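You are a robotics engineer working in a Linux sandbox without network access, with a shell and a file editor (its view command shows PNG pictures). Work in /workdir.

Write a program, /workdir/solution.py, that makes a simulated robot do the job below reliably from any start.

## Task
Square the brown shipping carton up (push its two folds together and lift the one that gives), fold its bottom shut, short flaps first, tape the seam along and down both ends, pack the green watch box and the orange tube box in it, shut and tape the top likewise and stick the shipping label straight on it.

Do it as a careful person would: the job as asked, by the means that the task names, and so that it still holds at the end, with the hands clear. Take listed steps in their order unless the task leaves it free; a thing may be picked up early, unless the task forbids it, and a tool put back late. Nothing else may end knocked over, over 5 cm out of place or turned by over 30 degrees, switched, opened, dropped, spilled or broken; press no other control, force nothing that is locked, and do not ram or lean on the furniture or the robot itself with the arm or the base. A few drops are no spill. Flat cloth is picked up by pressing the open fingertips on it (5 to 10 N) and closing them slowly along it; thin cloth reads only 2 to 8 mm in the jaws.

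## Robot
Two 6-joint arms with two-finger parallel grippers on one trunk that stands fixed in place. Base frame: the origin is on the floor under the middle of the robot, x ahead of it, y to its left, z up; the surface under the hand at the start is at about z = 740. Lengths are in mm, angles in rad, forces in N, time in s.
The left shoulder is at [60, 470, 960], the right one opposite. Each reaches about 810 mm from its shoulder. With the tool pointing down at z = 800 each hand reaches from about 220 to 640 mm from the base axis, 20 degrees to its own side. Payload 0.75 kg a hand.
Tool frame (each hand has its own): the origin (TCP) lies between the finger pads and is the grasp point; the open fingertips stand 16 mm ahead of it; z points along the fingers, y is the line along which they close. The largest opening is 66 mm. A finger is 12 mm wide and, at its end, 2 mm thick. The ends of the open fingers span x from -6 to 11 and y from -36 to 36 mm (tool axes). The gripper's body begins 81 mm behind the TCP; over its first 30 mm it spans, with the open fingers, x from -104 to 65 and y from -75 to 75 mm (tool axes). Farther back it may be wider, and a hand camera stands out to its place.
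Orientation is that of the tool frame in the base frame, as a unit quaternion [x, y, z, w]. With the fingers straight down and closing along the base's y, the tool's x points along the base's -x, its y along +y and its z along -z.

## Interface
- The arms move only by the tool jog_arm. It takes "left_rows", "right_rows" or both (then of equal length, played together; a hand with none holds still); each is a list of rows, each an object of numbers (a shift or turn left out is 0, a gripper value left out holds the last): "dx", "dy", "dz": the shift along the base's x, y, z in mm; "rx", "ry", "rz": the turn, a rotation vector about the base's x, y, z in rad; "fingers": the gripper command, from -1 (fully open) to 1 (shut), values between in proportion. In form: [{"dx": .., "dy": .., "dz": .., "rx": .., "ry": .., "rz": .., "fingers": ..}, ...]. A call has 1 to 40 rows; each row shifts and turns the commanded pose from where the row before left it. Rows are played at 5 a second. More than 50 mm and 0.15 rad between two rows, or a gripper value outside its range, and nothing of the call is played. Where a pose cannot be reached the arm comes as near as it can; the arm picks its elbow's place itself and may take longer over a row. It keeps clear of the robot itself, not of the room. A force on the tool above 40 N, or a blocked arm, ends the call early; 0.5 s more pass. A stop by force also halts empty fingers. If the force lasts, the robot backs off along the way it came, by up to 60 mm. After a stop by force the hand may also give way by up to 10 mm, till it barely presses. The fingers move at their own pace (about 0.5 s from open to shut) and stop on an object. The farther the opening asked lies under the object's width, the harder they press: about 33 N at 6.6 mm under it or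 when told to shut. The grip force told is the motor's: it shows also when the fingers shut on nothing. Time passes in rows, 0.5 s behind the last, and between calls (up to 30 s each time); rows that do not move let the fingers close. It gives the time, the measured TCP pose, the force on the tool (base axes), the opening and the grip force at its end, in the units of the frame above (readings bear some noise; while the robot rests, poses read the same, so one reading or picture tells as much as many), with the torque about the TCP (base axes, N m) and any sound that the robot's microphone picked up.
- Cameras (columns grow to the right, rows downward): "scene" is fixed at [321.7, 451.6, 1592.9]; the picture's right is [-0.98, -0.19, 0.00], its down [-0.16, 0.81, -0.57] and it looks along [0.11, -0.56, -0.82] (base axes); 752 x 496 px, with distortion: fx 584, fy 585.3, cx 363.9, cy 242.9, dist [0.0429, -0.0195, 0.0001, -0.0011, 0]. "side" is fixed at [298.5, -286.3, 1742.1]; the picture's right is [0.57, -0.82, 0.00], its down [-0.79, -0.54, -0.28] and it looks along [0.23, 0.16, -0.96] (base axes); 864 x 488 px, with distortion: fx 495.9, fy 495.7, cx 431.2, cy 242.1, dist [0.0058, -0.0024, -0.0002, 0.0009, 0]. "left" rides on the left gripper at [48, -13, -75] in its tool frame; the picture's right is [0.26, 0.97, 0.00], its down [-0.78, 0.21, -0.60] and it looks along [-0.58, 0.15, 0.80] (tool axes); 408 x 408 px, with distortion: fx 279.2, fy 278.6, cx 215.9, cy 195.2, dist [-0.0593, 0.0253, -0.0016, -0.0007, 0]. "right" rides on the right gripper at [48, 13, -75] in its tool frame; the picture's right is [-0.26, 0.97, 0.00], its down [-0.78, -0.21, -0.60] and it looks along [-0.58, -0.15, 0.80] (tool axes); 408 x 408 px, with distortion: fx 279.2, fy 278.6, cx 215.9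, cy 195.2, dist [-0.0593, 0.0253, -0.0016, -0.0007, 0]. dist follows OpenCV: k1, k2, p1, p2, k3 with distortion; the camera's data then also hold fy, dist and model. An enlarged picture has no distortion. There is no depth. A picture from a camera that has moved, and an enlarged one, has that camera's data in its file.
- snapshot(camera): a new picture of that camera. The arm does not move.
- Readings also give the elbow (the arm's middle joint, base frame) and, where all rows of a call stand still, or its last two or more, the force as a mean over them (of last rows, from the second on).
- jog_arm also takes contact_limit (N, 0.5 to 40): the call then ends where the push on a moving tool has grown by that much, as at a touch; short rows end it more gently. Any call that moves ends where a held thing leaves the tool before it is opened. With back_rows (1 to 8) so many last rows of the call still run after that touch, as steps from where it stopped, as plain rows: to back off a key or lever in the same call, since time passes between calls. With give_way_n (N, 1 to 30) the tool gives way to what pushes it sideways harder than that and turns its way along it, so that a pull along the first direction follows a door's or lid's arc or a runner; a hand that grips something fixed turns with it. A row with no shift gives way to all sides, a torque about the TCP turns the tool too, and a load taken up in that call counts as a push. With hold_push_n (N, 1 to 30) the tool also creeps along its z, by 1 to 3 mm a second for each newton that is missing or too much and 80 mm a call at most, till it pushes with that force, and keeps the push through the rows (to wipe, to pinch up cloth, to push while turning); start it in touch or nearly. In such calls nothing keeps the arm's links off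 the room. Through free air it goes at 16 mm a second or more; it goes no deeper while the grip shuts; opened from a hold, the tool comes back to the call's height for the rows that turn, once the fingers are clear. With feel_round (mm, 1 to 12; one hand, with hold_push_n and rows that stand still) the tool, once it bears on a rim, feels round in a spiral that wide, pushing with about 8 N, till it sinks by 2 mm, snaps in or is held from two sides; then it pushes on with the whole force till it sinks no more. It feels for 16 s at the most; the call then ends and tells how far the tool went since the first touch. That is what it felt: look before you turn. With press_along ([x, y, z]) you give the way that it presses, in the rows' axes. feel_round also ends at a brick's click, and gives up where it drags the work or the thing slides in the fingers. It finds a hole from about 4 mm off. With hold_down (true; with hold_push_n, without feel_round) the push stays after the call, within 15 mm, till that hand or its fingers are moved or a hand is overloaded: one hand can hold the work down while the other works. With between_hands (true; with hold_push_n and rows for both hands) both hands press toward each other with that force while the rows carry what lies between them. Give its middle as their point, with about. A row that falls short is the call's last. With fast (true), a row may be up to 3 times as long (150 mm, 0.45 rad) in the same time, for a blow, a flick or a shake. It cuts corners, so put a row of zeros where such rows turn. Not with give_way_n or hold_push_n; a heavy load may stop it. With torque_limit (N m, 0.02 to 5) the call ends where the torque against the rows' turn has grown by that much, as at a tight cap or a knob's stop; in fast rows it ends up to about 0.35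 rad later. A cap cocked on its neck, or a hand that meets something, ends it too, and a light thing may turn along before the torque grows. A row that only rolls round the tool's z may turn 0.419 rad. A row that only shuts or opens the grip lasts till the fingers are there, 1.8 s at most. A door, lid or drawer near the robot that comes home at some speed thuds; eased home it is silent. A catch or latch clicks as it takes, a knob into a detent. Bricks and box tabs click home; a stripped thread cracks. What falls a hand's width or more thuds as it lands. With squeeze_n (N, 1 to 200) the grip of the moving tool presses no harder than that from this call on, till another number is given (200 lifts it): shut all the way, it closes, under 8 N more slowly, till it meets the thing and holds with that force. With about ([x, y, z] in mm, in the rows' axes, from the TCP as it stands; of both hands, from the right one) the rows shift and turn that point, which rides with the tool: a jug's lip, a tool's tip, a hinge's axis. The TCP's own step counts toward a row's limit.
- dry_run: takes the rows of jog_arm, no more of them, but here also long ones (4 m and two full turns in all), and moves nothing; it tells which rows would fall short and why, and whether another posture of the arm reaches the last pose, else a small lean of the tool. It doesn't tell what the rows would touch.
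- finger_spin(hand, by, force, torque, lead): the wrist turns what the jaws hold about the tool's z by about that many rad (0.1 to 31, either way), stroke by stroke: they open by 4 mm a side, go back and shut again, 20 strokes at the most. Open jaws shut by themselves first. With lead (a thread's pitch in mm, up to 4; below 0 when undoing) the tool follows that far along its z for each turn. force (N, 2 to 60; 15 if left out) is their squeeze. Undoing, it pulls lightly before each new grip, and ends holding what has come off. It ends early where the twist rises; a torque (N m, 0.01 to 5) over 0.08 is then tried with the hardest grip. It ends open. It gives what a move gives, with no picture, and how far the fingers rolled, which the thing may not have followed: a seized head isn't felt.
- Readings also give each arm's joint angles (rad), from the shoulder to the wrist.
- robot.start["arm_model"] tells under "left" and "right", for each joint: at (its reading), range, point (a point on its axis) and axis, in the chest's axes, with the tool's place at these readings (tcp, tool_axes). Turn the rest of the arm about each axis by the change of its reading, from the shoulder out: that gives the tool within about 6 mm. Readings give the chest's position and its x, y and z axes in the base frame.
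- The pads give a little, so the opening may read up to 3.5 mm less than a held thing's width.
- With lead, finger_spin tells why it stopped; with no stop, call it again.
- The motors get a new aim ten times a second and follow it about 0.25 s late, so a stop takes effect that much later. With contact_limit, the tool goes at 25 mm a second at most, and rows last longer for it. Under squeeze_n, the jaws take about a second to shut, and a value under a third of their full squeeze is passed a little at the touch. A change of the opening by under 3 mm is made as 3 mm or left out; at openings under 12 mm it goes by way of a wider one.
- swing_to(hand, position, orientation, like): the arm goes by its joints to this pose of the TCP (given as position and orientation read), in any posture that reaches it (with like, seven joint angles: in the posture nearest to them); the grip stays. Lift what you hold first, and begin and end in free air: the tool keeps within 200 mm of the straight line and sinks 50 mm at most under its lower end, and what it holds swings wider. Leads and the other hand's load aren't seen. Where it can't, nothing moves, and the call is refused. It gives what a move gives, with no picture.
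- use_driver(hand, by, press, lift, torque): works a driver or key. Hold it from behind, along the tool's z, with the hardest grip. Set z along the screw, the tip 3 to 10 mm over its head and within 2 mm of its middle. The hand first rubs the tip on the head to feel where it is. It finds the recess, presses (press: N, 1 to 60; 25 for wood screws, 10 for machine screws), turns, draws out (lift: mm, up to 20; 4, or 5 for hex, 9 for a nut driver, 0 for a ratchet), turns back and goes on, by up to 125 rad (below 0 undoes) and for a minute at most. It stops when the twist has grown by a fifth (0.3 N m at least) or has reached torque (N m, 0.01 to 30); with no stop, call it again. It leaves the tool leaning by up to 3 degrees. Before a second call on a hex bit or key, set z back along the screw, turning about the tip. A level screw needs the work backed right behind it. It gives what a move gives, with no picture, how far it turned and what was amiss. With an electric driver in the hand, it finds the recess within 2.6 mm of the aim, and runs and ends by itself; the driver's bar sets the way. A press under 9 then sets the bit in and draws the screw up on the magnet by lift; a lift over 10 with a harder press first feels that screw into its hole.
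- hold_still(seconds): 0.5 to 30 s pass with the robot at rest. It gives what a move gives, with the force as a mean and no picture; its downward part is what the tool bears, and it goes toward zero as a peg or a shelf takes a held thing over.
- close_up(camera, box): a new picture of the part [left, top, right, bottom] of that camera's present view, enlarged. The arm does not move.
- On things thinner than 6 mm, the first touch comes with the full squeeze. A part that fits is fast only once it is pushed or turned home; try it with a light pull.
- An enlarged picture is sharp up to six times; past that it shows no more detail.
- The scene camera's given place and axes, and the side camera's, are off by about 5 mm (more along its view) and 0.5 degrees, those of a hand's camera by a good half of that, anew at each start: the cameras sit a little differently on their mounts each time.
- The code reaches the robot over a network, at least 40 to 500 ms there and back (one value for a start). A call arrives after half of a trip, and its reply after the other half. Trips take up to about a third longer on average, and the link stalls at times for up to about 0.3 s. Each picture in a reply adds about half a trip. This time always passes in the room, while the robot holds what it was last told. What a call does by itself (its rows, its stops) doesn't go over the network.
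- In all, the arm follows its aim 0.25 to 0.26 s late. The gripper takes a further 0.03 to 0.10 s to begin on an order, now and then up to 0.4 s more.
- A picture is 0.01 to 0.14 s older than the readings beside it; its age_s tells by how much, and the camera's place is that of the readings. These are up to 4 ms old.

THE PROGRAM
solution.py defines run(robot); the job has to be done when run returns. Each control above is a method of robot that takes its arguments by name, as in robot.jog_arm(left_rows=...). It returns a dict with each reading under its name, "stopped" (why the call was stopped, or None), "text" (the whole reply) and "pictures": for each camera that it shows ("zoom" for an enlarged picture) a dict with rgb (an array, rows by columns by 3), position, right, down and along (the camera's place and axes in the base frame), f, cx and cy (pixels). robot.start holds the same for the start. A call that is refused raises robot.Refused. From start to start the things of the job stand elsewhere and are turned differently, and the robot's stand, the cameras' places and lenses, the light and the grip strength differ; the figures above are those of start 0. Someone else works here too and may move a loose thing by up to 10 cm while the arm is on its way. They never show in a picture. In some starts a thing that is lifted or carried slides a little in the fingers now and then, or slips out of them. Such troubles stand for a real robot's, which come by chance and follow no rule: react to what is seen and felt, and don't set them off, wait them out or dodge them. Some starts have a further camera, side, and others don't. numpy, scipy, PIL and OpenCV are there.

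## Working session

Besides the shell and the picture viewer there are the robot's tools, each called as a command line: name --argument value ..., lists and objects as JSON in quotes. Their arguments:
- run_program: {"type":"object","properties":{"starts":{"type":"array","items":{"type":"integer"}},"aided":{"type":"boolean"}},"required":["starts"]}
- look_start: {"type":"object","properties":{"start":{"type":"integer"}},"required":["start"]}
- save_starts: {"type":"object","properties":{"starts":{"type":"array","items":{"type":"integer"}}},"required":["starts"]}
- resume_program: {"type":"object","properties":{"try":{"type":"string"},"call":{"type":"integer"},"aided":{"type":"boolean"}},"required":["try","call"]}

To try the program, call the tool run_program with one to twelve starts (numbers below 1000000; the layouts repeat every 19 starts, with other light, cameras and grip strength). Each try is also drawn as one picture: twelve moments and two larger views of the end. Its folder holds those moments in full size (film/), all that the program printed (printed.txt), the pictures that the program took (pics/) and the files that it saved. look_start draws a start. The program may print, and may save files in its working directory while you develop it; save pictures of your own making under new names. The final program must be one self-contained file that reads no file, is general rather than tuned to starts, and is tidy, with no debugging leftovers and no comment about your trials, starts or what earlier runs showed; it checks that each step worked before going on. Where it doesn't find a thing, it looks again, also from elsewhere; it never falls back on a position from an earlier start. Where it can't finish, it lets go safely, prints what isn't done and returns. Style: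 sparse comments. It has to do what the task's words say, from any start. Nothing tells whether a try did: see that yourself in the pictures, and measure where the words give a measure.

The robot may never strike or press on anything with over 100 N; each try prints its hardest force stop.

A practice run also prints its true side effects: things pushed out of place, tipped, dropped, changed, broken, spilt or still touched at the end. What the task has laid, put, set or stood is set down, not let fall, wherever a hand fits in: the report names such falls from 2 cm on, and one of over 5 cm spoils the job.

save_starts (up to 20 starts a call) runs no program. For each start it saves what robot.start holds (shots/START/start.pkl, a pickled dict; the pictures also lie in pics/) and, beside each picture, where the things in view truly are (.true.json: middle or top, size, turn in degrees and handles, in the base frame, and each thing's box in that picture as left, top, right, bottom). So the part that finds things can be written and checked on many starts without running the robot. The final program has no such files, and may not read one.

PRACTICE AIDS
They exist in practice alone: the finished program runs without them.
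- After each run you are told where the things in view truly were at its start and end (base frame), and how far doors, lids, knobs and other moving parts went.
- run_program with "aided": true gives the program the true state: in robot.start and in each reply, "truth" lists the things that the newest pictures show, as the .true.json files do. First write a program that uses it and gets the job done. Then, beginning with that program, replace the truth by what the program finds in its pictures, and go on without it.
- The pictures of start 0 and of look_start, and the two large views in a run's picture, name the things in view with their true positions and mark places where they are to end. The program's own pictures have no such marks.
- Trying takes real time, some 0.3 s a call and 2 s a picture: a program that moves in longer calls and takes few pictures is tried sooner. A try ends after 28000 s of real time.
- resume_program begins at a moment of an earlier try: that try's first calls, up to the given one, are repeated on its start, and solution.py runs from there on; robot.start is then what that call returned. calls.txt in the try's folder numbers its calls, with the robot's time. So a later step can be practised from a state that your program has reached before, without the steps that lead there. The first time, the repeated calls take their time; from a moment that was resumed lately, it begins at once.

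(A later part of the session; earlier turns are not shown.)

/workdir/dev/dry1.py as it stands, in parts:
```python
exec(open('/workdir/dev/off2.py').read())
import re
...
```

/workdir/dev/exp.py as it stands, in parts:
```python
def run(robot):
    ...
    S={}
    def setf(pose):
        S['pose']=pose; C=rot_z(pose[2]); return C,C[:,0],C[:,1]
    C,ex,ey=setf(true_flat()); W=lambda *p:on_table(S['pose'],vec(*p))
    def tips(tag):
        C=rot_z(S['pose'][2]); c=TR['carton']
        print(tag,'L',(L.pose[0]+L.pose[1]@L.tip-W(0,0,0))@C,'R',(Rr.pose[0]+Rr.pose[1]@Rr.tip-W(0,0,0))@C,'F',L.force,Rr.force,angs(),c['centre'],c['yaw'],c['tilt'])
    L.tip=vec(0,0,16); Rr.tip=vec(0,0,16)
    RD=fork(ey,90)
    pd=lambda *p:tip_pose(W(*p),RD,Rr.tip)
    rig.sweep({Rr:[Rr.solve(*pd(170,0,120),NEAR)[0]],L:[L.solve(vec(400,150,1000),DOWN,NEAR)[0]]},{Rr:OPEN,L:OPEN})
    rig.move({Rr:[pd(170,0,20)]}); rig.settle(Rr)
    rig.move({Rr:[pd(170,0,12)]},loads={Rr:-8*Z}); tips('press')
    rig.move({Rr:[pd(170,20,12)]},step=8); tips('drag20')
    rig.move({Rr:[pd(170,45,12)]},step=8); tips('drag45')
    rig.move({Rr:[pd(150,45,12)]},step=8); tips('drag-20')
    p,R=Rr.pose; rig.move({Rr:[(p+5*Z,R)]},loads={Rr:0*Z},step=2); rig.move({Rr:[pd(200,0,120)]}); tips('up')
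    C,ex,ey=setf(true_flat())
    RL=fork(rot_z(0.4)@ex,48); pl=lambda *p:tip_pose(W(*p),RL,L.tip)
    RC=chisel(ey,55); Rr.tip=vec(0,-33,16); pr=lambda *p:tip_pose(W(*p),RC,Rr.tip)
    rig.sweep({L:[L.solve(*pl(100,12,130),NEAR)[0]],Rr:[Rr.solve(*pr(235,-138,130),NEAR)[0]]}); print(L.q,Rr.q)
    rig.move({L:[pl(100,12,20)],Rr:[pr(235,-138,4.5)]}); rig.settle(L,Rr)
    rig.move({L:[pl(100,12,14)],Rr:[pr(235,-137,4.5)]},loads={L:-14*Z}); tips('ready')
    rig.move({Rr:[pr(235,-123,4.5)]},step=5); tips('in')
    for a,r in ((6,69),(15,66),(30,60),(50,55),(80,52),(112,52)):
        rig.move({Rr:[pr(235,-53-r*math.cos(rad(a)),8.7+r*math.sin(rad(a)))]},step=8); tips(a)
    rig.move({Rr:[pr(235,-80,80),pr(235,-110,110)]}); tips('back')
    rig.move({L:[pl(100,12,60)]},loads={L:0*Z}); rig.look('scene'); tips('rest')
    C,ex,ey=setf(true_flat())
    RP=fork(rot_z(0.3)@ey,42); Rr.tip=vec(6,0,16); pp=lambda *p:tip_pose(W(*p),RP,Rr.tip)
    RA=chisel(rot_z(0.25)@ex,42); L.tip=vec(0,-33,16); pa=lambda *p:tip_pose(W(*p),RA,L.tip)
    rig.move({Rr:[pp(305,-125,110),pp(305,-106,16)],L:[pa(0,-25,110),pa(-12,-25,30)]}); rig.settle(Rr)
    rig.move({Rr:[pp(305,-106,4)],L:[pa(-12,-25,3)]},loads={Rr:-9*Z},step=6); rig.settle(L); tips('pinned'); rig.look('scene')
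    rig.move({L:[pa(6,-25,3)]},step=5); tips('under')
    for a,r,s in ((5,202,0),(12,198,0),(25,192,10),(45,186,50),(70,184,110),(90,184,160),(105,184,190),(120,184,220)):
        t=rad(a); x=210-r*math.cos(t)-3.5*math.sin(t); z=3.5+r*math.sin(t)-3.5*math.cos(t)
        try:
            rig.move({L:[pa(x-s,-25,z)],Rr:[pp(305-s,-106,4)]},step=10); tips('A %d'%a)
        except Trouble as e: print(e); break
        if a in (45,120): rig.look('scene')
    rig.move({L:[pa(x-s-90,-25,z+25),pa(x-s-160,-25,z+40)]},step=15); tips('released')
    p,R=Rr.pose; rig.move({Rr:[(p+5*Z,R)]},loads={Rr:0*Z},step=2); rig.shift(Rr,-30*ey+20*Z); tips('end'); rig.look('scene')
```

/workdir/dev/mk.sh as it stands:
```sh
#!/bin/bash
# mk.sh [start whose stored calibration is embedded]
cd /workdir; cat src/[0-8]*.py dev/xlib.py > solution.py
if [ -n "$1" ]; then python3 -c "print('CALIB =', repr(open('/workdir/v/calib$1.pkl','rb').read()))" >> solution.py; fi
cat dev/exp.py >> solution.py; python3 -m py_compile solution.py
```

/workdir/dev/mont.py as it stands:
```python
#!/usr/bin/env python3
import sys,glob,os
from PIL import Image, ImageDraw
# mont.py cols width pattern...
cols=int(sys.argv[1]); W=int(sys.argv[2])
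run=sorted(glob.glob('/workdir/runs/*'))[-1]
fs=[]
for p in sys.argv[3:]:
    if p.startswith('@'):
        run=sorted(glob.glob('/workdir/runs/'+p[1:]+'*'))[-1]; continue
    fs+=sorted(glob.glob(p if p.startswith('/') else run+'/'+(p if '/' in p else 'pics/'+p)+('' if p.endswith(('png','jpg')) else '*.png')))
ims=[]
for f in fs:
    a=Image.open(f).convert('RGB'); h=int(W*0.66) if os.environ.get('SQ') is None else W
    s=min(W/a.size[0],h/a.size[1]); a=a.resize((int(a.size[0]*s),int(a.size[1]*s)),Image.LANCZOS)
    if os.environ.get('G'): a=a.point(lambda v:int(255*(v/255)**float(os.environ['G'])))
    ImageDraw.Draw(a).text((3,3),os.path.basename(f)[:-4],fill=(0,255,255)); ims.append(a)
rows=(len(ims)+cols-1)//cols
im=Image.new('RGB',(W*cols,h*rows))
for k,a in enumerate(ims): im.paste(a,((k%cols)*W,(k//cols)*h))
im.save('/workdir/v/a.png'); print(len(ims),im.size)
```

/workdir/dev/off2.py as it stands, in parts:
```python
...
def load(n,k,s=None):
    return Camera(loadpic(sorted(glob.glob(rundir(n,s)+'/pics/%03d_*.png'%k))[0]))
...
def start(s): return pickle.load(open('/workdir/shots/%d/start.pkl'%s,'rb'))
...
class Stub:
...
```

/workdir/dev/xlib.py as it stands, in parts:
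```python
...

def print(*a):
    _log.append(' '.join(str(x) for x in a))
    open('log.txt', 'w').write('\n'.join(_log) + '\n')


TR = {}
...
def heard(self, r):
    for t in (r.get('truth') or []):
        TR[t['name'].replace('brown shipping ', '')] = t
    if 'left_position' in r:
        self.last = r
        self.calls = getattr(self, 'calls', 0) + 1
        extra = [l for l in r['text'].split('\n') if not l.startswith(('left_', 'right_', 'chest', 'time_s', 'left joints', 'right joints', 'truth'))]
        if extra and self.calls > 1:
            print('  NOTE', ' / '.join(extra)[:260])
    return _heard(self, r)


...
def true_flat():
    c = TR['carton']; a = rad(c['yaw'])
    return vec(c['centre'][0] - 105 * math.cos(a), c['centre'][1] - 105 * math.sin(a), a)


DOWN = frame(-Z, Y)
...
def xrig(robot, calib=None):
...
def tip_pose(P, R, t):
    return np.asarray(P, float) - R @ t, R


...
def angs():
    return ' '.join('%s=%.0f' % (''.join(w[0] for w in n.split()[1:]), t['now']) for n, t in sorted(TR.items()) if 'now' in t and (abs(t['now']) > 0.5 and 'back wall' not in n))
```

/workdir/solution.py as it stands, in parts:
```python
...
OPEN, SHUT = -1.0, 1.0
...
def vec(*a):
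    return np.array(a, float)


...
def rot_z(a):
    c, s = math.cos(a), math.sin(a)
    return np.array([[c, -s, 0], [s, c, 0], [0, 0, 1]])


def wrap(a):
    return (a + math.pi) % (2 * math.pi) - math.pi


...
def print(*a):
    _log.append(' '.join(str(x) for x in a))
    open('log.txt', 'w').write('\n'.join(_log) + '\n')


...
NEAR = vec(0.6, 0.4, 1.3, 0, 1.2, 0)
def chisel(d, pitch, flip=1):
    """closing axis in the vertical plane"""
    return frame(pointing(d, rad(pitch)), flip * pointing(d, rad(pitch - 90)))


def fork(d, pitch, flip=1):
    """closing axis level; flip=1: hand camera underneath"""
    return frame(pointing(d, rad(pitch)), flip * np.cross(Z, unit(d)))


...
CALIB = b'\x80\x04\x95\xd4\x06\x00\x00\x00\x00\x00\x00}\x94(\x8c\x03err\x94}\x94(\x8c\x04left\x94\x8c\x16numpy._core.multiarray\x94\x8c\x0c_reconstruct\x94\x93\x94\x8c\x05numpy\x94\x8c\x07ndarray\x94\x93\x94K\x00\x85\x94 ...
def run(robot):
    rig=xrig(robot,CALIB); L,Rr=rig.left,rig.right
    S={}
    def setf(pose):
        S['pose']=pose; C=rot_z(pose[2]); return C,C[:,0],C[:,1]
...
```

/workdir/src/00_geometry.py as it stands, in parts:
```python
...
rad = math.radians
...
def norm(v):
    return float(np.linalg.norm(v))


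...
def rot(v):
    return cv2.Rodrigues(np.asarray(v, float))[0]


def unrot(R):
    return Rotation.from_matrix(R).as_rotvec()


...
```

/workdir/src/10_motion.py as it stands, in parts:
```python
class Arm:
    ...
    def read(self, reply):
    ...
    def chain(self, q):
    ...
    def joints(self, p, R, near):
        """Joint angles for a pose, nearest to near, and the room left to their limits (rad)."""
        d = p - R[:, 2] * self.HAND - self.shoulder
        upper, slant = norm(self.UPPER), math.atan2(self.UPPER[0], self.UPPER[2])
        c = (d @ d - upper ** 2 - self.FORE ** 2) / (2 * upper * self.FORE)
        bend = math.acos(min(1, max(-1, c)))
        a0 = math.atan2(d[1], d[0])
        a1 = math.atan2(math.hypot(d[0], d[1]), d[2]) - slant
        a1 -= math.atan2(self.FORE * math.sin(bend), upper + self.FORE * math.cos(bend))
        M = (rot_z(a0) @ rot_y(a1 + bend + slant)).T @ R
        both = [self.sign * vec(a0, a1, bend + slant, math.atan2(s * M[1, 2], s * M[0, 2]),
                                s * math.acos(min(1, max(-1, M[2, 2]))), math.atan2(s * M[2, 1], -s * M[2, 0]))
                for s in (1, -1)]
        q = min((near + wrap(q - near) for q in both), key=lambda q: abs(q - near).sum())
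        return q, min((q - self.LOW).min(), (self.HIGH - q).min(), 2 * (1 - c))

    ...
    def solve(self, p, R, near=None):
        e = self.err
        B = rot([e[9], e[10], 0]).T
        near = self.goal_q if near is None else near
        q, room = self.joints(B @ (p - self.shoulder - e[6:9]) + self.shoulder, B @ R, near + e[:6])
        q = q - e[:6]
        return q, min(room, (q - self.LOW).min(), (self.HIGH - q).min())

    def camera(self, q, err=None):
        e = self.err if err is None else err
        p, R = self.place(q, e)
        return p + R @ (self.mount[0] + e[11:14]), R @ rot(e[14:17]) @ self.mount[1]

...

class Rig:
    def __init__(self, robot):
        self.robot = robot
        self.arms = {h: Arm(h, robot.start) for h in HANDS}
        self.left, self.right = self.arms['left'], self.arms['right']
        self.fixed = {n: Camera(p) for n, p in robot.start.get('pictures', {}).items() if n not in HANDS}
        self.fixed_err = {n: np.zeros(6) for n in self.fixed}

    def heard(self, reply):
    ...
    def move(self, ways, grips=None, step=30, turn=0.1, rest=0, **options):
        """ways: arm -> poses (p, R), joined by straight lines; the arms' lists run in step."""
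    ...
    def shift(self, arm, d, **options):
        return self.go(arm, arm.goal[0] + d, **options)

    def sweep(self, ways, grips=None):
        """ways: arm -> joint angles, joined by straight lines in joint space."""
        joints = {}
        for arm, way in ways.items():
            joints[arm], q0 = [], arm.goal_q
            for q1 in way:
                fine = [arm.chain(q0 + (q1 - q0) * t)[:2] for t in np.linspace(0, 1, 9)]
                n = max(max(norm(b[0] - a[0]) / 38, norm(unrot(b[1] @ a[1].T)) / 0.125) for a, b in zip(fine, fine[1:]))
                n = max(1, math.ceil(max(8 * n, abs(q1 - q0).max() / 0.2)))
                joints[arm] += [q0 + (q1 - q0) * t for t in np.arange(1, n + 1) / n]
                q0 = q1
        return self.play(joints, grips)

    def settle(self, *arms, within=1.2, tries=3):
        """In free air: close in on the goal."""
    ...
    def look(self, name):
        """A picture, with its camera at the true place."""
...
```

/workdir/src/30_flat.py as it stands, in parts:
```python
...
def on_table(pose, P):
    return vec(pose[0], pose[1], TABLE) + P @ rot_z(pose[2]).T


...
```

run_program --starts '[0]' --aided true

```text
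start 0: the program crashed; ended at 19 s after 12 calls; force stops 0; side effects: none; picture: runs/021_start0/film.png
truly, at the start (base frame, mm): brown shipping carton middle [430.0, -148.0, 742.0], turned -90.0 degrees; green watch box middle [455.0, 100.0, 770.0], turned -77.0 degrees; brown shipping carton inside top [383.0, -148.0, 818.0], turned -90.0 degrees; orange tube box middle [483.0, 223.0, 768.0], turned 162.0 degrees; shipping label middle [604.0, 140.0, 815.0], turned -90.0 degrees; brown shipping carton left bottom flap middle [343.0, -118.0, 748.0], turned to 0.0 degrees (shut 90.0, open 0.0); brown shipping carton front bottom flap middle [339.0, -148.0, 742.0], turned to 0.0 degrees (shut 90.0, open 0.0); brown shipping carton left wall middle [430.0, -118.0, 748.0], turned to 2.0 degrees (shut 90.0, open 0.0); brown shipping carton back bottom flap middle [340.0, -298.0, 751.0], turned to 0.0 degrees (shut 90.0, open 0.0); order board middle [420.0, 170.0, 744.0], turned -90.0 degrees; brown shipping carton back wall middle [431.0, -298.0, 751.0], turned to 178.0 degrees (shut 90.0, open 0.0); brown shipping carton left top flap middle [517.0, -117.0, 748.0], turned to 0.0 degrees (shut 90.0, open 0.0); brown shipping carton front top flap middle [522.0, -147.0, 742.0], turned to 0.0 degrees (shut 90.0, open 0.0); brown shipping carton back top flap middle [523.0, -297.0, 751.0], turned to 0.0 degrees (shut 90.0, open 0.0)
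truly, at the end (base frame, mm): brown shipping carton middle [474.0, -135.0, 742.0], turned -89.0 degrees; green watch box middle [455.0, 100.0, 770.0], turned -77.0 degrees; brown shipping carton inside top [427.0, -135.0, 818.0], turned -89.0 degrees; orange tube box middle [483.0, 223.0, 768.0], turned 162.0 degrees; shipping label middle [604.0, 140.0, 815.0], turned -90.0 degrees; brown shipping carton left wall middle [474.0, -104.0, 748.0], turned to 2.0 degrees (shut 90.0, open 0.0); brown shipping carton back bottom flap middle [386.0, -286.0, 751.0], turned to 0.0 degrees (shut 90.0, open 0.0); brown shipping carton left top flap middle [561.0, -103.0, 748.0], turned to 0.0 degrees (shut 90.0, open 0.0); brown shipping carton front top flap middle [566.0, -133.0, 742.0], turned to 0.0 degrees (shut 90.0, open 0.0); brown shipping carton left bottom flap middle [386.0, -106.0, 748.0], turned to 0.0 degrees (shut 90.0, open 0.0); brown shipping carton front bottom flap middle [383.0, -136.0, 742.0], turned to 0.0 degrees (shut 90.0, open 0.0); brown shipping carton back wall middle [477.0, -284.0, 751.0], turned to 178.0 degrees (shut 90.0, open 0.0); brown shipping carton back top flap middle [568.0, -283.0, 751.0], turned to 0.0 degrees (shut 90.0, open 0.0); red tape gun middle [495.0, -510.0, 769.0], turned 10.0 degrees; label feeder middle [630.0, 140.0, 777.0], turned -90.0 degrees; order board middle [420.0, 170.0, 744.0], turned -90.0 degrees
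truly, parts that move: brown shipping carton left bottom flap turns from 90 (shut) to 0 (open) degrees: 0 at the start, 0 to 0 on the way, 0 at the end; brown shipping carton front bottom flap turns from 90 (shut) to 0 (open) degrees: 0 at the start, 0 to 0 on the way, 0 at the end; brown shipping carton left wall turns from 90 (shut) to 0 (open) degrees: 2 at the start, 2 to 2 on the way, 2 at the end; brown shipping carton back bottom flap turns from 90 (shut) to 0 (open) degrees: 0 at the start, 0 to 0 on the way, 0 at the end; brown shipping carton back wall turns from 90 (shut) to 0 (open) degrees: 178 at the start, 178 to 178 on the way, 178 at the end; brown shipping carton left top flap turns from 90 (shut) to 0 (open) degrees: 0 at the start, 0 to 0 on the way, 0 at the end; brown shipping carton front top flap turns from 90 (shut) to 0 (open) degrees: 0 at the start, 0 to 0 on the way, 0 at the end; brown shipping carton back top flap turns from 90 (shut) to 0 (open) degrees: 0 at the start, 0 to 0 on the way, 0 at the end
Traceback (most recent call last):
  File "solution.py", line 682, in run
    rig.move({L:[pl(100,12,20)],Rr:[pr(235,-138,4.5)]}); rig.settle(L,Rr)
    ~~~~~~~~^^^^^^^^^^^^^^^^^^^^^^^^^^^^^^^^^^^^^^^^^^^
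  File "solution.py", line 268, in move
    raise Trouble('the %s hand cannot reach %s' % (arm.name, np.round(p + t * d)))
<run_path>.Trouble: the left hand cannot reach [ 482. -120.  816.]
```

```bash
cd /workdir; dev/lg; dev/mont.py 3 560 '*scene'
```

```text
press L [-194.7  -29.5  239.2] R [168.5   0.1  12.9] F [ 0.3 -0.6  1.7] [0.6 0.  5.1] lw=2 [430.0, -148.0, 742.0] -90.0 0
drag20 L [-194.7  -29.6  239.1] R [164.9  14.2  12.7] F [-0.6  0.3  0. ] [-7.1 -3.3  8.3] lw=2 [443.0, -144.0, 742.0] -89.0 0
drag45 L [-194.8  -29.6  239.1] R [162.9  38.4  12.4] F [ 0.  -0.2  0.6] [-7.3 -2.4  9.1] lw=2 [465.0, -142.0, 742.0] -89.0 0
drag-20 L [-194.8  -29.7  239. ] R [155.7  47.1  12.3] F [1.4 0.3 0.6] [-6.3 -5.4  8.4] lw=2 [474.0, -135.0, 742.0] -89.0 0
up L [-194.8  -29.7  238.7] R [196.    3.2 117.7] F [-0.4  0.3  0.3] [ 4.1  2.3 -1.8] lw=2 [474.0, -135.0, 742.0] -89.0 0
[ 0.9  1.2  0.3  0.2  1.  -0.3] [ 0.8 -0.   2.3  2.3 -0.6 -0.2]
Traceback (most recent call last):
  File "solution.py", line 682, in run
    rig.move({L:[pl(100,12,20)],Rr:[pr(235,-138,4.5)]}); rig.settle(L,Rr)
    ~~~~~~~~^^^^^^^^^^^^^^^^^^^^^^^^^^^^^^^^^^^^^^^^^^^
  File "solution.py", line 268, in move
    raise Trouble('the %s hand cannot reach %s' % (arm.name, np.round(p + t * d)))
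<run_path>.Trouble: the left hand cannot reach [ 482. -120.  816.]
1 (1680, 369)
```

```bash
cd /workdir; python3 - <<'E'
p='dev/exp.py'; s=open(p).read()
a=s.index("    RD=fork(ey,90)"); b=s.index("    RL=fork(rot_z(0.4)")
s=s[:a]+s[b:]
s=s.replace("RL=fork(rot_z(0.4)@ex,48)","RL=fork(rot_z(0.5)@ex,46)").replace("pl(100,12,","pl(85,-5,")
s=s.replace("RC=chisel(ey,55)","RC=chisel(rot_z(0.35)@ey,58)").replace("Rr.tip=vec(0,-33,16); pr","Rr.tip=vec(-6,-33,16); pr")
s=s.replace("Rr.solve(*pr(235,-138,130),NEAR)[0]]})","Rr.solve(*pr(235,-138,130),NEAR)[0]]},{Rr:OPEN,L:OPEN})")
s=s.replace("RP=fork(rot_z(0.3)@ey,42)","RP=fork(rot_z(0.6)@ey,44)").replace("305,-106","305,-100").replace("305-s,-106","305-s,-100")
s=s.replace("RA=chisel(rot_z(0.25)@ex,42)","RA=chisel(rot_z(0.45)@ex,42)")
open(p,'w').write(s)
p='src/10_motion.py'; s=open(p).read()
s=s.replace("""        q = min((near + wrap(q - near) for q in both), key=lambda q: abs(q - near).sum())""","""        q = min((near + wrap(q - near) for q in both), key=lambda q: abs(q - near).sum() + 2 * (q[4] * near[4] < 0))""")
open(p,'w').write(s)
E
cat > dev/sim.py <<'E'
# kinematic stub: runs solution.py's run() without physics
import sys,pickle,json,glob,numpy as np
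from scipy.spatial.transform import Rotation
src=open('/workdir/solution.py').read(); G={'__name__':'sol'}
import os; os.chdir('/tmp'); exec(compile(src,'solution.py','exec'),G)
s=int(sys.argv[1]) if len(sys.argv)>1 else 0
class Robot:
    class Refused(Exception): pass
    def __init__(self):
        self.start=pickle.load(open('/workdir/shots/%d/start.pkl'%s,'rb')); T={}
        for f in glob.glob('/workdir/shots/%d/pics/*.true.json'%s):
            for t in json.load(open(f))['things']: T[t['name']]=t
        self.start['truth']=list(T.values()); self.r=dict(self.start); self.r['stopped']=None; self.r['text']=''
    def jog_arm(self,**k):
        rig=G['RIG']
        for h,a in rig.arms.items():
            if h+'_rows' in k:
                q=a.goal_q; p,R=a.chain(q)[:2]
                self.r[h+'_position']=p; self.r[h+'_orientation']=Rotation.from_matrix(R).as_quat(); self.r[h+'_joint angles']=np.insert(q,2,0)
                n=len(k[h+'_rows'])
        self.r['time_s']+=0.2*n+0.7
        return dict(self.r)
    def snapshot(self,camera): return dict(pictures=self.start['pictures'],text='')
    def hold_still(self,seconds): return dict(self.r)
R0=G['Rig'].__init__
def init(self,robot): R0(self,robot); G['RIG']=self
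G['Rig'].__init__=init
try: G['run'](Robot())
finally: print('\n'.join(G['_log']))
E
dev/mk.sh 0; python3 dev/sim.py 0
```

```text
  NOTE 
[ 1.   0.9  1.   0.1  0.6 -0.2] [ 0.9 -0.2  2.5 -0.7  0.4  2.5]Traceback (most recent call last):
  File "/workdir/dev/sim.py", line 28, in <module>
    try: G['run'](Robot())
         ~~~~~~~~^^^^^^^^^
  File "solution.py", line 672, in run
    rig.move({L:[pl(85,-5,20)],Rr:[pr(235,-138,4.5)]}); rig.settle(L,Rr)
    ~~~~~~~~^^^^^^^^^^^^^^^^^^^^^^^^^^^^^^^^^^^^^^^^^^
  File "solution.py", line 268, in move
    raise Trouble('the %s hand cannot reach %s' % (arm.name, np.round(p + t * d)))
sol.Trouble: the right hand cannot reach [ 308. -266.  851.]
```

```bash
cd /workdir; cat > /tmp/t.py <<'E'
exec(open('/workdir/dev/off2.py').read())
exec(open('/workdir/dev/xlib.py').read().replace('def print','def xprint'))
rig=Rig(Stub(0)); L,Rr=rig.left,rig.right
for P in (vec(310,-280,745),vec(350,-280,745),vec(350,-130,745),vec(350,-350,745)):
  print(P)
  for pitch in (42,55,70):
    print(pitch,[ (az,np.round(Rr.solve(*tip_pose(P,fork(rot_z(rad(az))@X,pitch),vec(0,0,16)),NEAR)[0][3:],1).tolist()) for az in (-20,0,20,40)])
E
python3 /tmp/t.py
```

```text
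[ 310. -280.  745.]
42 [(-20, [-1.4, 0.8, 2.9]), (0, [1.2, -0.8, -0.0]), (20, [0.5, -0.9, 0.1]), (40, [-0.1, -1.0, -0.0])]
55 [(-20, [-1.3, 0.6, 2.6]), (0, [1.3, -0.5, -0.3]), (20, [0.6, -0.5, -0.1]), (40, [-0.1, -0.5, 0.0])]
70 [(-20, [-0.9, 0.4, 2.0]), (0, [-1.1, 0.3, 1.9]), (20, [-1.4, 0.1, 1.8]), (40, [-1.0, -0.0, 0.9])]
[ 350. -280.  745.]
42 [(-20, [-1.5, 0.8, 2.8]), (0, [1.0, -0.8, -0.1]), (20, [0.4, -0.9, 0.0]), (40, [-0.2, -0.9, -0.0])]
55 [(-20, [-1.3, 0.6, 2.5]), (0, [-1.9, 0.5, 2.7]), (20, [0.5, -0.4, -0.2]), (40, [-0.3, -0.4, 0.1])]
70 [(-20, [-0.8, 0.4, 1.8]), (0, [-0.9, 0.3, 1.6]), (20, [-0.9, 0.1, 1.2]), (40, [0.7, 0.1, -0.8])]
[ 350. -130.  745.]
42 [(-20, [-1.1, 1.0, 2.4]), (0, [-1.5, 0.8, 2.5]), (20, [1.1, -0.6, -0.4]), (40, [0.3, -0.6, -0.1])]
55 [(-20, [-0.9, 0.8, 2.2]), (0, [-1.2, 0.6, 2.1]), (20, [-1.6, 0.4, 2.2]), (40, [0.7, -0.2, -0.5])]
70 [(-20, [-0.5, 0.7, 1.8]), (0, [-0.6, 0.6, 1.5]), (20, [-0.5, 0.4, 1.1]), (40, [-0.2, 0.3, 0.4])]
[ 350. -350.  745.]
42 [(-20, [-1.8, 0.8, 3.1]), (0, [0.7, -0.9, 0.1]), (20, [0.1, -1.0, 0.0]), (40, [-0.5, -0.9, -0.1])]
55 [(-20, [-1.7, 0.5, 2.7]), (0, [0.8, -0.5, -0.2]), (20, [0.1, -0.5, -0.0]), (40, [-0.6, -0.5, 0.1])]
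70 [(-20, [-1.0, 0.3, 1.9]), (0, [-1.3, 0.2, 1.8]), (20, [0.9, -0.0, -0.9]), (40, [1.4, 0.1, -1.8])]
```

```bash
cd /workdir; python3 - <<'E'
p='dev/exp.py'; s=open(p).read()
s=s.replace("Rr.solve(*pr(235,-138,130),NEAR)[0]]}","vec(0.7,0,2,0.3,-0.3,0.8),Rr.solve(*pr(235,-138,130),vec(0.7,0,2,0.3,-0.6,1))[0]]}").replace("vec(0.7,0,2,0.3,-0.3,0.8),","")
s=s.replace("chisel(rot_z(0.35)@ey,58)","chisel(rot_z(0.35)@ey,50)")
s=s.replace("print(L.q,Rr.q)","print(L.q,Rr.q,Rr.goal_q)")
open(p,'w').write(s)
E
dev/mk.sh 0; python3 dev/sim.py 0
```

```text
  NOTE 
[ 1.   0.9  1.   0.1  0.6 -0.2] [ 0.9 -0.2  2.6  2.  -0.4 -0.1] [ 0.9 -0.2  2.6  2.  -0.4 -0.1]
  NOTE 
  NOTE 
ready L [85. -5. 14.] R [ 235.  -137.     4.5] F [-0.4  0.5 -0.9] [-0.1 -0.1  0.3] lw=2 [430.0, -148.0, 742.0] -90.0 0
  NOTE 
in L [85. -5. 14.] R [ 235.  -123.     4.5] F [-0.4  0.5 -0.9] [-0.1 -0.1  0.3] lw=2 [430.0, -148.0, 742.0] -90.0 0
  NOTE 
6 L [85. -5. 14.] R [ 235.  -121.6   15.9] F [-0.4  0.5 -0.9] [-0.1 -0.1  0.3] lw=2 [430.0, -148.0, 742.0] -90.0 0
  NOTE 
15 L [85. -5. 14.] R [ 235.  -116.8   25.8] F [-0.4  0.5 -0.9] [-0.1 -0.1  0.3] lw=2 [430.0, -148.0, 742.0] -90.0 0
  NOTE 
30 L [85. -5. 14.] R [ 235.  -105.    38.7] F [-0.4  0.5 -0.9] [-0.1 -0.1  0.3] lw=2 [430.0, -148.0, 742.0] -90.0 0
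  NOTE 
50 L [85. -5. 14.] R [235.  -88.4  50.8] F [-0.4  0.5 -0.9] [-0.1 -0.1  0.3] lw=2 [430.0, -148.0, 742.0] -90.0 0
  NOTE 
80 L [85. -5. 14.] R [235.  -62.   59.9] F [-0.4  0.5 -0.9] [-0.1 -0.1  0.3] lw=2 [430.0, -148.0, 742.0] -90.0 0
  NOTE 
112 L [85. -5. 14.] R [235.  -33.5  56.9] F [-0.4  0.5 -0.9] [-0.1 -0.1  0.3] lw=2 [430.0, -148.0, 742.0] -90.0 0
  NOTE 
back L [85. -5. 14.] R [ 235. -110.  110.] F [-0.4  0.5 -0.9] [-0.1 -0.1  0.3] lw=2 [430.0, -148.0, 742.0] -90.0 0
  NOTE 
rest L [85. -5. 60.] R [ 235. -110.  110.] F [-0.4  0.5 -0.9] [-0.1 -0.1  0.3] lw=2 [430.0, -148.0, 742.0] -90.0 0Traceback (most recent call last):
  File "/workdir/dev/sim.py", line 28, in <module>
    try: G['run'](Robot())
         ~~~~~~~~^^^^^^^^^
  File "solution.py", line 682, in run
    rig.move({Rr:[pp(305,-125,110),pp(305,-100,16)],L:[pa(0,-25,110),pa(-12,-25,30)]}); rig.settle(Rr)
    ~~~~~~~~^^^^^^^^^^^^^^^^^^^^^^^^^^^^^^^^^^^^^^^^^^^^^^^^^^^^^^^^^^^^^^^^^^^^^^^^^^
  File "solution.py", line 268, in move
    raise Trouble('the %s hand cannot reach %s' % (arm.name, np.round(p + t * d)))
sol.Trouble: the left hand cannot reach [409. -40. 805.]
```

```bash
cd /workdir; python3 - <<'E'
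p='src/10_motion.py'; s=open(p).read()
s=s.replace('''    def camera(self, q, err=None):''','''    def trace(self, poses, q):
        """Follows the poses from posture q: the least room to a limit or to a straight wrist (rad), and the last posture."""
        least = 1.0
        for (p0, R0), (p1, R1) in zip(poses[:1] + poses, poses):
            r = unrot(R1 @ R0.T)
            n = math.ceil(max(norm(p1 - p0) / 60, norm(r) / 0.25, 0.5))
            for t in np.arange(1, n + 1) / n:
                q, room = self.solve(p0 + t * (p1 - p0), rot(t * r) @ R0, q)
                least = min(least, room, abs(q[4] + self.err[4]) - 0.25, abs(q[4]) - 0.2)
        return least, q

    def posture(self, poses):
        """The best posture in which to begin these poses, and its room."""
        q = self.solve(*poses[0], vec(0.6 * -self.sign[0] * 0, 0.3, 1.3, 0, 1.2, 0))[0]
        other = self.solve(*poses[0], np.r_[q[:3], wrap(q[3] + math.pi), -q[4], wrap(q[5] + math.pi)])[0]
        tried = [(q, self.trace(poses, q)[0]) for q in (q, other)]
        return max(tried, key=lambda t: min(t[1], 0.15) - 0.01 * abs(t[0] - self.goal_q).sum() - 0.01 * abs(t[0][3]))

    def camera(self, q, err=None):''').replace("vec(0.6 * -self.sign[0] * 0, 0.3","vec(0, 0.3")
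s=s.replace('''            for q1 in way:
                fine''','''            for q1 in past_straight_wrist(q0, way):
                fine''')
s=s.replace('''class Rig:''','''def past_straight_wrist(q0, way):
    """The way, with the wrist's rolls held still wherever it bends through straight."""
    for q1 in way:
        if q0[4] * q1[4] < 0:
            t = q0[4] / (q0[4] - q1[4])
            for q in (q0, q1):
                yield np.r_[(q0 + t * (q1 - q0))[:4], math.copysign(0.22, q[4]), (q0 + t * (q1 - q0))[5]]
        yield q1
        q0 = q1


class Rig:''')
open(p,'w').write(s)
E
cat > /tmp/t.py <<'E'
exec(open('/workdir/dev/off2.py').read())
exec(open('/workdir/dev/xlib.py').read().replace('def print','def xprint'))
np.set_printoptions(precision=2)
rig=Rig(Stub(0)); L,Rr=rig.left,rig.right
pose=vec(430,-43,rad(-90)); ex,ey=-Y,X; W=lambda *p:on_table(pose,vec(*p))
def arc(a,r,s):
    t=rad(a); return W(210-r*math.cos(t)-3.5*math.sin(t)-s,-25,3.5+r*math.sin(t)-3.5*math.cos(t))
A=[W(-12,-25,60),W(-12,-25,3)]+[arc(*x) for x in ((5,202,0),(12,198,0),(25,192,10),(45,186,50),(70,184,110),(90,184,160),(105,184,190),(120,184,220))]
for flip in (1,-1):
  for pitch in (36,42,50):
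    print('A',flip,pitch,[(az,round(L.posture([tip_pose(P,chisel(rot_z(az)@ex,pitch,flip),vec(0,-33*flip,16)) for P in A])[1],2)) for az in (-0.2,0,0.2,0.4,0.6)])
F=[W(235,-138,60),W(235,-138,4),W(235,-88,50),W(235,-33,57),W(235,-110,110)]
for flip in (1,-1):
  for pitch in (36,42,50,60):
    print('F',flip,pitch,[(az,round(Rr.posture([tip_pose(P,chisel(rot_z(az)@ey,pitch,flip),vec(0,-33*flip,16)) for P in F])[1],2)) for az in (-0.5,-0.25,0,0.25,0.5,0.75)])
F=[W(305,-100,60),W(305,-100,4),W(85,-100,4)]
for pitch in (40,44,50):
    print('P',pitch,[(az,round(Rr.posture([tip_pose(P,fork(rot_z(az)@ey,pitch),vec(0,0,16)) for P in F])[1],2)) for az in (-0.5,-0.25,0,0.25,0.5,0.75)])
E
python3 /tmp/t.py
```

```text
A 1 36 [(-0.2, np.float64(0.25)), (0, np.float64(0.33)), (0.2, np.float64(0.14)), (0.4, np.float64(-0.07)), (0.6, np.float64(-1.48))]
A 1 42 [(-0.2, np.float64(0.08)), (0, np.float64(0.32)), (0.2, np.float64(0.13)), (0.4, np.float64(-0.07)), (0.6, np.float64(-0.22))]
A 1 50 [(-0.2, np.float64(-0.18)), (0, np.float64(0.02)), (0.2, np.float64(0.16)), (0.4, np.float64(0.02)), (0.6, np.float64(-0.06))]
A -1 36 [(-0.2, np.float64(0.25)), (0, np.float64(0.33)), (0.2, np.float64(0.14)), (0.4, np.float64(-0.07)), (0.6, np.float64(-0.22))]
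A -1 42 [(-0.2, np.float64(0.08)), (0, np.float64(0.32)), (0.2, np.float64(0.13)), (0.4, np.float64(-0.07)), (0.6, np.float64(-0.22))]
A -1 50 [(-0.2, np.float64(-0.18)), (0, np.float64(0.02)), (0.2, np.float64(0.16)), (0.4, np.float64(0.02)), (0.6, np.float64(-0.06))]
F 1 36 [(-0.5, np.float64(0.68)), (-0.25, np.float64(0.58)), (0, np.float64(0.46)), (0.25, np.float64(0.35)), (0.5, np.float64(0.21)), (0.75, np.float64(0.2))]
F 1 42 [(-0.5, np.float64(0.63)), (-0.25, np.float64(0.47)), (0, np.float64(0.32)), (0.25, np.float64(0.2)), (0.5, np.float64(0.03)), (0.75, np.float64(0.02))]
F 1 50 [(-0.5, np.float64(0.46)), (-0.25, np.float64(0.36)), (0, np.float64(0.18)), (0.25, np.float64(0.01)), (0.5, np.float64(-0.13)), (0.75, np.float64(-0.14))]
F 1 60 [(-0.5, np.float64(0.18)), (-0.25, np.float64(0.26)), (0, np.float64(0.13)), (0.25, np.float64(-0.02)), (0.5, np.float64(-0.18)), (0.75, np.float64(-0.2))]
F -1 36 [(-0.5, np.float64(0.68)), (-0.25, np.float64(0.58)), (0, np.float64(0.46)), (0.25, np.float64(0.35)), (0.5, np.float64(0.21)), (0.75, np.float64(0.2))]
F -1 42 [(-0.5, np.float64(0.63)), (-0.25, np.float64(0.47)), (0, np.float64(0.32)), (0.25, np.float64(0.2)), (0.5, np.float64(0.03)), (0.75, np.float64(0.02))]
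F -1 50 [(-0.5, np.float64(0.52)), (-0.25, np.float64(0.36)), (0, np.float64(0.18)), (0.25, np.float64(0.01)), (0.5, np.float64(-0.13)), (0.75, np.float64(-0.14))]
F -1 60 [(-0.5, np.float64(0.37)), (-0.25, np.float64(0.26)), (0, np.float64(0.13)), (0.25, np.float64(-0.02)), (0.5, np.float64(-0.18)), (0.75, np.float64(-0.2))]
P 40 [(-0.5, np.float64(0.4)), (-0.25, np.float64(0.43)), (0, np.float64(0.3)), (0.25, np.float64(0.22)), (0.5, np.float64(0.21)), (0.75, np.float64(0.27))]
P 44 [(-0.5, np.float64(0.44)), (-0.25, np.float64(0.44)), (0, np.float64(0.32)), (0.25, np.float64(0.25)), (0.5, np.float64(0.24)), (0.75, np.float64(0.29))]
P 50 [(-0.5, np.float64(0.2)), (-0.25, np.float64(0.36)), (0, np.float64(0.26)), (0.25, np.float64(0.2)), (0.5, np.float64(0.18)), (0.75, np.float64(0.12))]
```

```bash
cd /workdir; cat >> dev/xlib.py <<'E'


def begin(rig, ways, grips=None):
    qs = {}
    for arm, way in ways.items():
        q, room = arm.posture(way)
        print('posture', arm.name, q, 'room %.2f' % room)
        qs[arm] = [q]
    why = rig.sweep(qs, grips)
    for arm in ways:
        if abs(arm.q - qs[arm][0]).max() > 0.15: print('  POSTURE OFF', arm.name, arm.q, why)
E
cat > dev/exp.py <<'E'
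def run(robot):
    rig=xrig(robot,CALIB); L,Rr=rig.left,rig.right
    S={}
    def setf(pose):
        S['pose']=pose; C=rot_z(pose[2]); return C,C[:,0],C[:,1]
    C,ex,ey=setf(true_flat()); W=lambda *p:on_table(S['pose'],vec(*p))
    def tips(tag):
        C=rot_z(S['pose'][2]); c=TR['carton']
        print(tag,'L',(L.pose[0]+L.pose[1]@L.tip-W(0,0,0))@C,'R',(Rr.pose[0]+Rr.pose[1]@Rr.tip-W(0,0,0))@C,'F',L.force,Rr.force,angs(),c['centre'],c['yaw'],c['tilt'])
    L.tip=vec(0,0,16); Rr.tip=vec(0,0,16)
    RD=fork(ey,90)
    pd=lambda *p:tip_pose(W(*p),RD,Rr.tip)
    rig.sweep({Rr:[Rr.solve(*pd(170,0,120),NEAR)[0]],L:[L.solve(vec(400,150,1000),DOWN,NEAR)[0]]},{Rr:OPEN,L:OPEN})
    rig.move({Rr:[pd(170,0,20)]}); rig.settle(Rr)
    rig.move({Rr:[pd(170,0,12)]},loads={Rr:-8*Z}); tips('press')
    rig.move({Rr:[pd(160,42,12)]},step=8); tips('drag')
    p,R=Rr.pose; rig.move({Rr:[(p+5*Z,R)]},loads={Rr:0*Z},step=2); rig.move({Rr:[pd(200,0,150)]}); tips('up')
    C,ex,ey=setf(true_flat())
    RL=fork(rot_z(0.5)@ex,44); pl=lambda *p:tip_pose(W(*p),RL,L.tip)
    RC=chisel(ey,48); Rr.tip=vec(0,-33,16); pr=lambda *p:tip_pose(W(*p),RC,Rr.tip)
    begin(rig,{L:[pl(75,-15,130),pl(75,-15,14)],Rr:[pr(235,-138,130),pr(235,-138,4),pr(235,-33,57)]})
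    rig.move({L:[pl(75,-15,20)],Rr:[pr(235,-138,4.5)]}); rig.settle(L,Rr)
    rig.move({L:[pl(75,-15,13)],Rr:[pr(235,-137,4.5)]},loads={L:-14*Z}); tips('ready')
    rig.move({Rr:[pr(235,-123,4.5)]},step=5); tips('in')
    for a,r in ((6,69),(15,66),(30,60),(50,55),(80,52),(112,52)):
        rig.move({Rr:[pr(235,-53-r*math.cos(rad(a)),8.7+r*math.sin(rad(a)))]},step=8); tips(a)
    rig.move({Rr:[pr(235,-80,80),pr(235,-110,110)]}); tips('back')
    rig.move({L:[pl(75,-15,100)]},loads={L:0*Z}); rig.look('scene'); tips('rest')
    C,ex,ey=setf(true_flat())
    RP=fork(rot_z(0.3)@ey,44); Rr.tip=vec(6,0,16); pp=lambda *p:tip_pose(W(*p),RP,Rr.tip)
    RA=chisel(ex,40); L.tip=vec(0,-33,16); pa=lambda *p:tip_pose(W(*p),RA,L.tip)
    begin(rig,{Rr:[pp(305,-125,110),pp(305,-105,4),pp(85,-105,4)],L:[pa(0,-25,110),pa(-12,-25,3),pa(85,-25,160)]})
    rig.move({Rr:[pp(305,-105,16)],L:[pa(-12,-25,30)]}); rig.settle(Rr)
    rig.move({Rr:[pp(305,-105,4)],L:[pa(-12,-25,3)]},loads={Rr:-9*Z},step=6); rig.settle(L); tips('pinned'); rig.look('scene')
    rig.move({L:[pa(6,-25,3)]},step=5); tips('under')
    for a,r,s in ((5,202,0),(12,198,0),(25,192,10),(45,186,50),(70,184,110),(90,184,160),(105,184,190),(120,184,220)):
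        t=rad(a); x=210-r*math.cos(t)-3.5*math.sin(t); z=3.5+r*math.sin(t)-3.5*math.cos(t)
        try:
            rig.move({L:[pa(x-s,-25,z)],Rr:[pp(305-s,-105,4)]},step=10); tips('A %d'%a)
        except Trouble as e: print(e); break
        if a in (45,120): rig.look('scene')
    rig.move({L:[pa(x-s-90,-25,z+25),pa(x-s-160,-25,z+40)]},step=15); tips('released')
    p,R=Rr.pose; rig.move({Rr:[(p+5*Z,R)]},loads={Rr:0*Z},step=2); rig.shift(Rr,-20*ey+30*Z); tips('end'); rig.look('scene')
E
sed -i "s/if extra and self.calls > 1:/if any(extra) and self.calls > 1:/" dev/xlib.py
dev/mk.sh 0; python3 dev/sim.py 0 | cut -c1-90 | grep -v "^[0-9A]"
```

```text
press L [-193.  -30.  244.] R [170.  -0.  12.] F [-0.4  0.5 -0.9] [-0.1 -0.1  0.3] lw=2 [4
drag L [-193.  -30.  244.] R [160.  42.  12.] F [-0.4  0.5 -0.9] [-0.1 -0.1  0.3] lw=2 [43
up L [-193.  -30.  244.] R [200.  -0. 150.] F [-0.4  0.5 -0.9] [-0.1 -0.1  0.3] lw=2 [430.
posture left [ 1.   0.8  1.1  0.1  0.4 -0.2] room -0.05
posture right [ 1.1 -0.2  2.5  2.  -0.7  0.3] room 0.21
ready L [ 75. -15.  13.] R [ 235.  -137.     4.5] F [-0.4  0.5 -0.9] [-0.1 -0.1  0.3] lw=2
in L [ 75. -15.  13.] R [ 235.  -123.     4.5] F [-0.4  0.5 -0.9] [-0.1 -0.1  0.3] lw=2 [4
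back L [ 75. -15.  13.] R [ 235. -110.  110.] F [-0.4  0.5 -0.9] [-0.1 -0.1  0.3] lw=2 [43
rest L [ 75. -15. 100.] R [ 235. -110.  110.] F [-0.4  0.5 -0.9] [-0.1 -0.1  0.3] lw=2 [43
posture right [ 0.7 -0.3  2.9  0.7 -0.4 -0.6] room 0.11
posture left [ 0.8  0.7  1.3 -2.1 -0.6  0.1] room 0.26
pinned L [-12. -25.   3.] R [ 305. -105.    4.] F [-0.4  0.5 -0.9] [-0.1 -0.1  0.3] lw=2 [
under L [  6. -25.   3.] R [ 305. -105.    4.] F [-0.4  0.5 -0.9] [-0.1 -0.1  0.3] lw=2 [4
released L [-81.  -25.  204.6] R [  85. -105.    4.] F [-0.4  0.5 -0.9] [-0.1 -0.1  0.3] l
end L [-81.  -25.  204.6] R [  85. -125.   39.] F [-0.4  0.5 -0.9] [-0.1 -0.1  0.3] lw=2 [
```

run_program --starts '[0]' --aided true

```text
start 0: the program ran to its end; ended at 68 s after 47 calls; force stops 0; side effects: none; picture: runs/022_start0/film.png
truly, at the start (base frame, mm): brown shipping carton middle [430.0, -148.0, 742.0], turned -90.0 degrees; green watch box middle [455.0, 100.0, 770.0], turned -77.0 degrees; brown shipping carton inside top [383.0, -148.0, 818.0], turned -90.0 degrees; orange tube box middle [483.0, 223.0, 768.0], turned 162.0 degrees; shipping label middle [604.0, 140.0, 815.0], turned -90.0 degrees; brown shipping carton left bottom flap middle [343.0, -118.0, 748.0], turned to 0.0 degrees (shut 90.0, open 0.0); brown shipping carton front bottom flap middle [339.0, -148.0, 742.0], turned to 0.0 degrees (shut 90.0, open 0.0); brown shipping carton left wall middle [430.0, -118.0, 748.0], turned to 2.0 degrees (shut 90.0, open 0.0); brown shipping carton back bottom flap middle [340.0, -298.0, 751.0], turned to 0.0 degrees (shut 90.0, open 0.0); order board middle [420.0, 170.0, 744.0], turned -90.0 degrees; brown shipping carton back wall middle [431.0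, -298.0, 751.0], turned to 178.0 degrees (shut 90.0, open 0.0); brown shipping carton left top flap middle [517.0, -117.0, 748.0], turned to 0.0 degrees (shut 90.0, open 0.0); brown shipping carton front top flap middle [522.0, -147.0, 742.0], turned to 0.0 degrees (shut 90.0, open 0.0); brown shipping carton back top flap middle [523.0, -297.0, 751.0], turned to 0.0 degrees (shut 90.0, open 0.0)
truly, at the end (base frame, mm): brown shipping carton middle [508.0, -121.0, 742.0], turned -83.0 degrees; green watch box middle [470.0, 74.0, 785.0], turned -91.0 degrees; brown shipping carton inside top [462.0, -127.0, 818.0], turned -83.0 degrees; orange tube box middle [483.0, 227.0, 768.0], turned 162.0 degrees; shipping label middle [604.0, 140.0, 815.0], turned -90.0 degrees; brown shipping carton front bottom flap middle [418.0, -132.0, 743.0], turned to 1.2 degrees (shut 90.0, open 0.0); brown shipping carton left bottom flap middle [418.0, -102.0, 749.0], turned to -0.8 degrees (shut 90.0, open 0.0); brown shipping carton back bottom flap middle [437.0, -281.0, 756.0], turned to -7.6 degrees (shut 90.0, open 0.0); brown shipping carton left wall middle [505.0, -91.0, 748.0], turned to 2.0 degrees (shut 90.0, open 0.0); brown shipping carton back wall middle [528.0, -270.0, 751.0], turned to 178.0 degrees (shut 90.0, open 0.0); brown shipping carton left top flap middle [591.0, -80.0, 748.0], turned to -0.0 degrees (shut 90.0, open 0.0); brown shipping carton front top flap middle [599.0, -109.0, 742.0], turned to 0.0 degrees (shut 90.0, open 0.0); brown shipping carton back top flap middle [618.0, -258.0, 751.0], turned to 0.0 degrees (shut 90.0, open 0.0); order board middle [420.0, 176.0, 744.0], turned -90.0 degrees; label feeder middle [630.0, 140.0, 777.0],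 turned -90.0 degrees; red tape gun middle [495.0, -510.0, 769.0], turned 10.0 degrees
truly, parts that move: brown shipping carton left bottom flap turns from 90 (shut) to 0 (open) degrees: 0 at the start, -0.8 to 0.4 on the way, -0.8 at the end; brown shipping carton front bottom flap turns from 90 (shut) to 0 (open) degrees: 0 at the start, 0 to 1.2 on the way, 1.2 at the end; brown shipping carton left wall turns from 90 (shut) to 0 (open) degrees: 2 at the start, 2 to 2 on the way, 2 at the end; brown shipping carton back bottom flap turns from 90 (shut) to 0 (open) degrees: 0 at the start, -42 to 0 on the way, -7.6 at the end; brown shipping carton back wall turns from 90 (shut) to 0 (open) degrees: 178 at the start, 178 to 178 on the way, 178 at the end; brown shipping carton left top flap turns from 90 (shut) to 0 (open) degrees: 0 at the start, 0 to 0 on the way, -0 at the end; brown shipping carton front top flap turns from 90 (shut) to 0 (open) degrees: 0 at the start, 0 to 0 on the way, 0 at the end; brown shipping carton back top flap turns from 90 (shut) to 0 (open) degrees: 0 at the start, 0 to 0 on the way, 0 at the end
```

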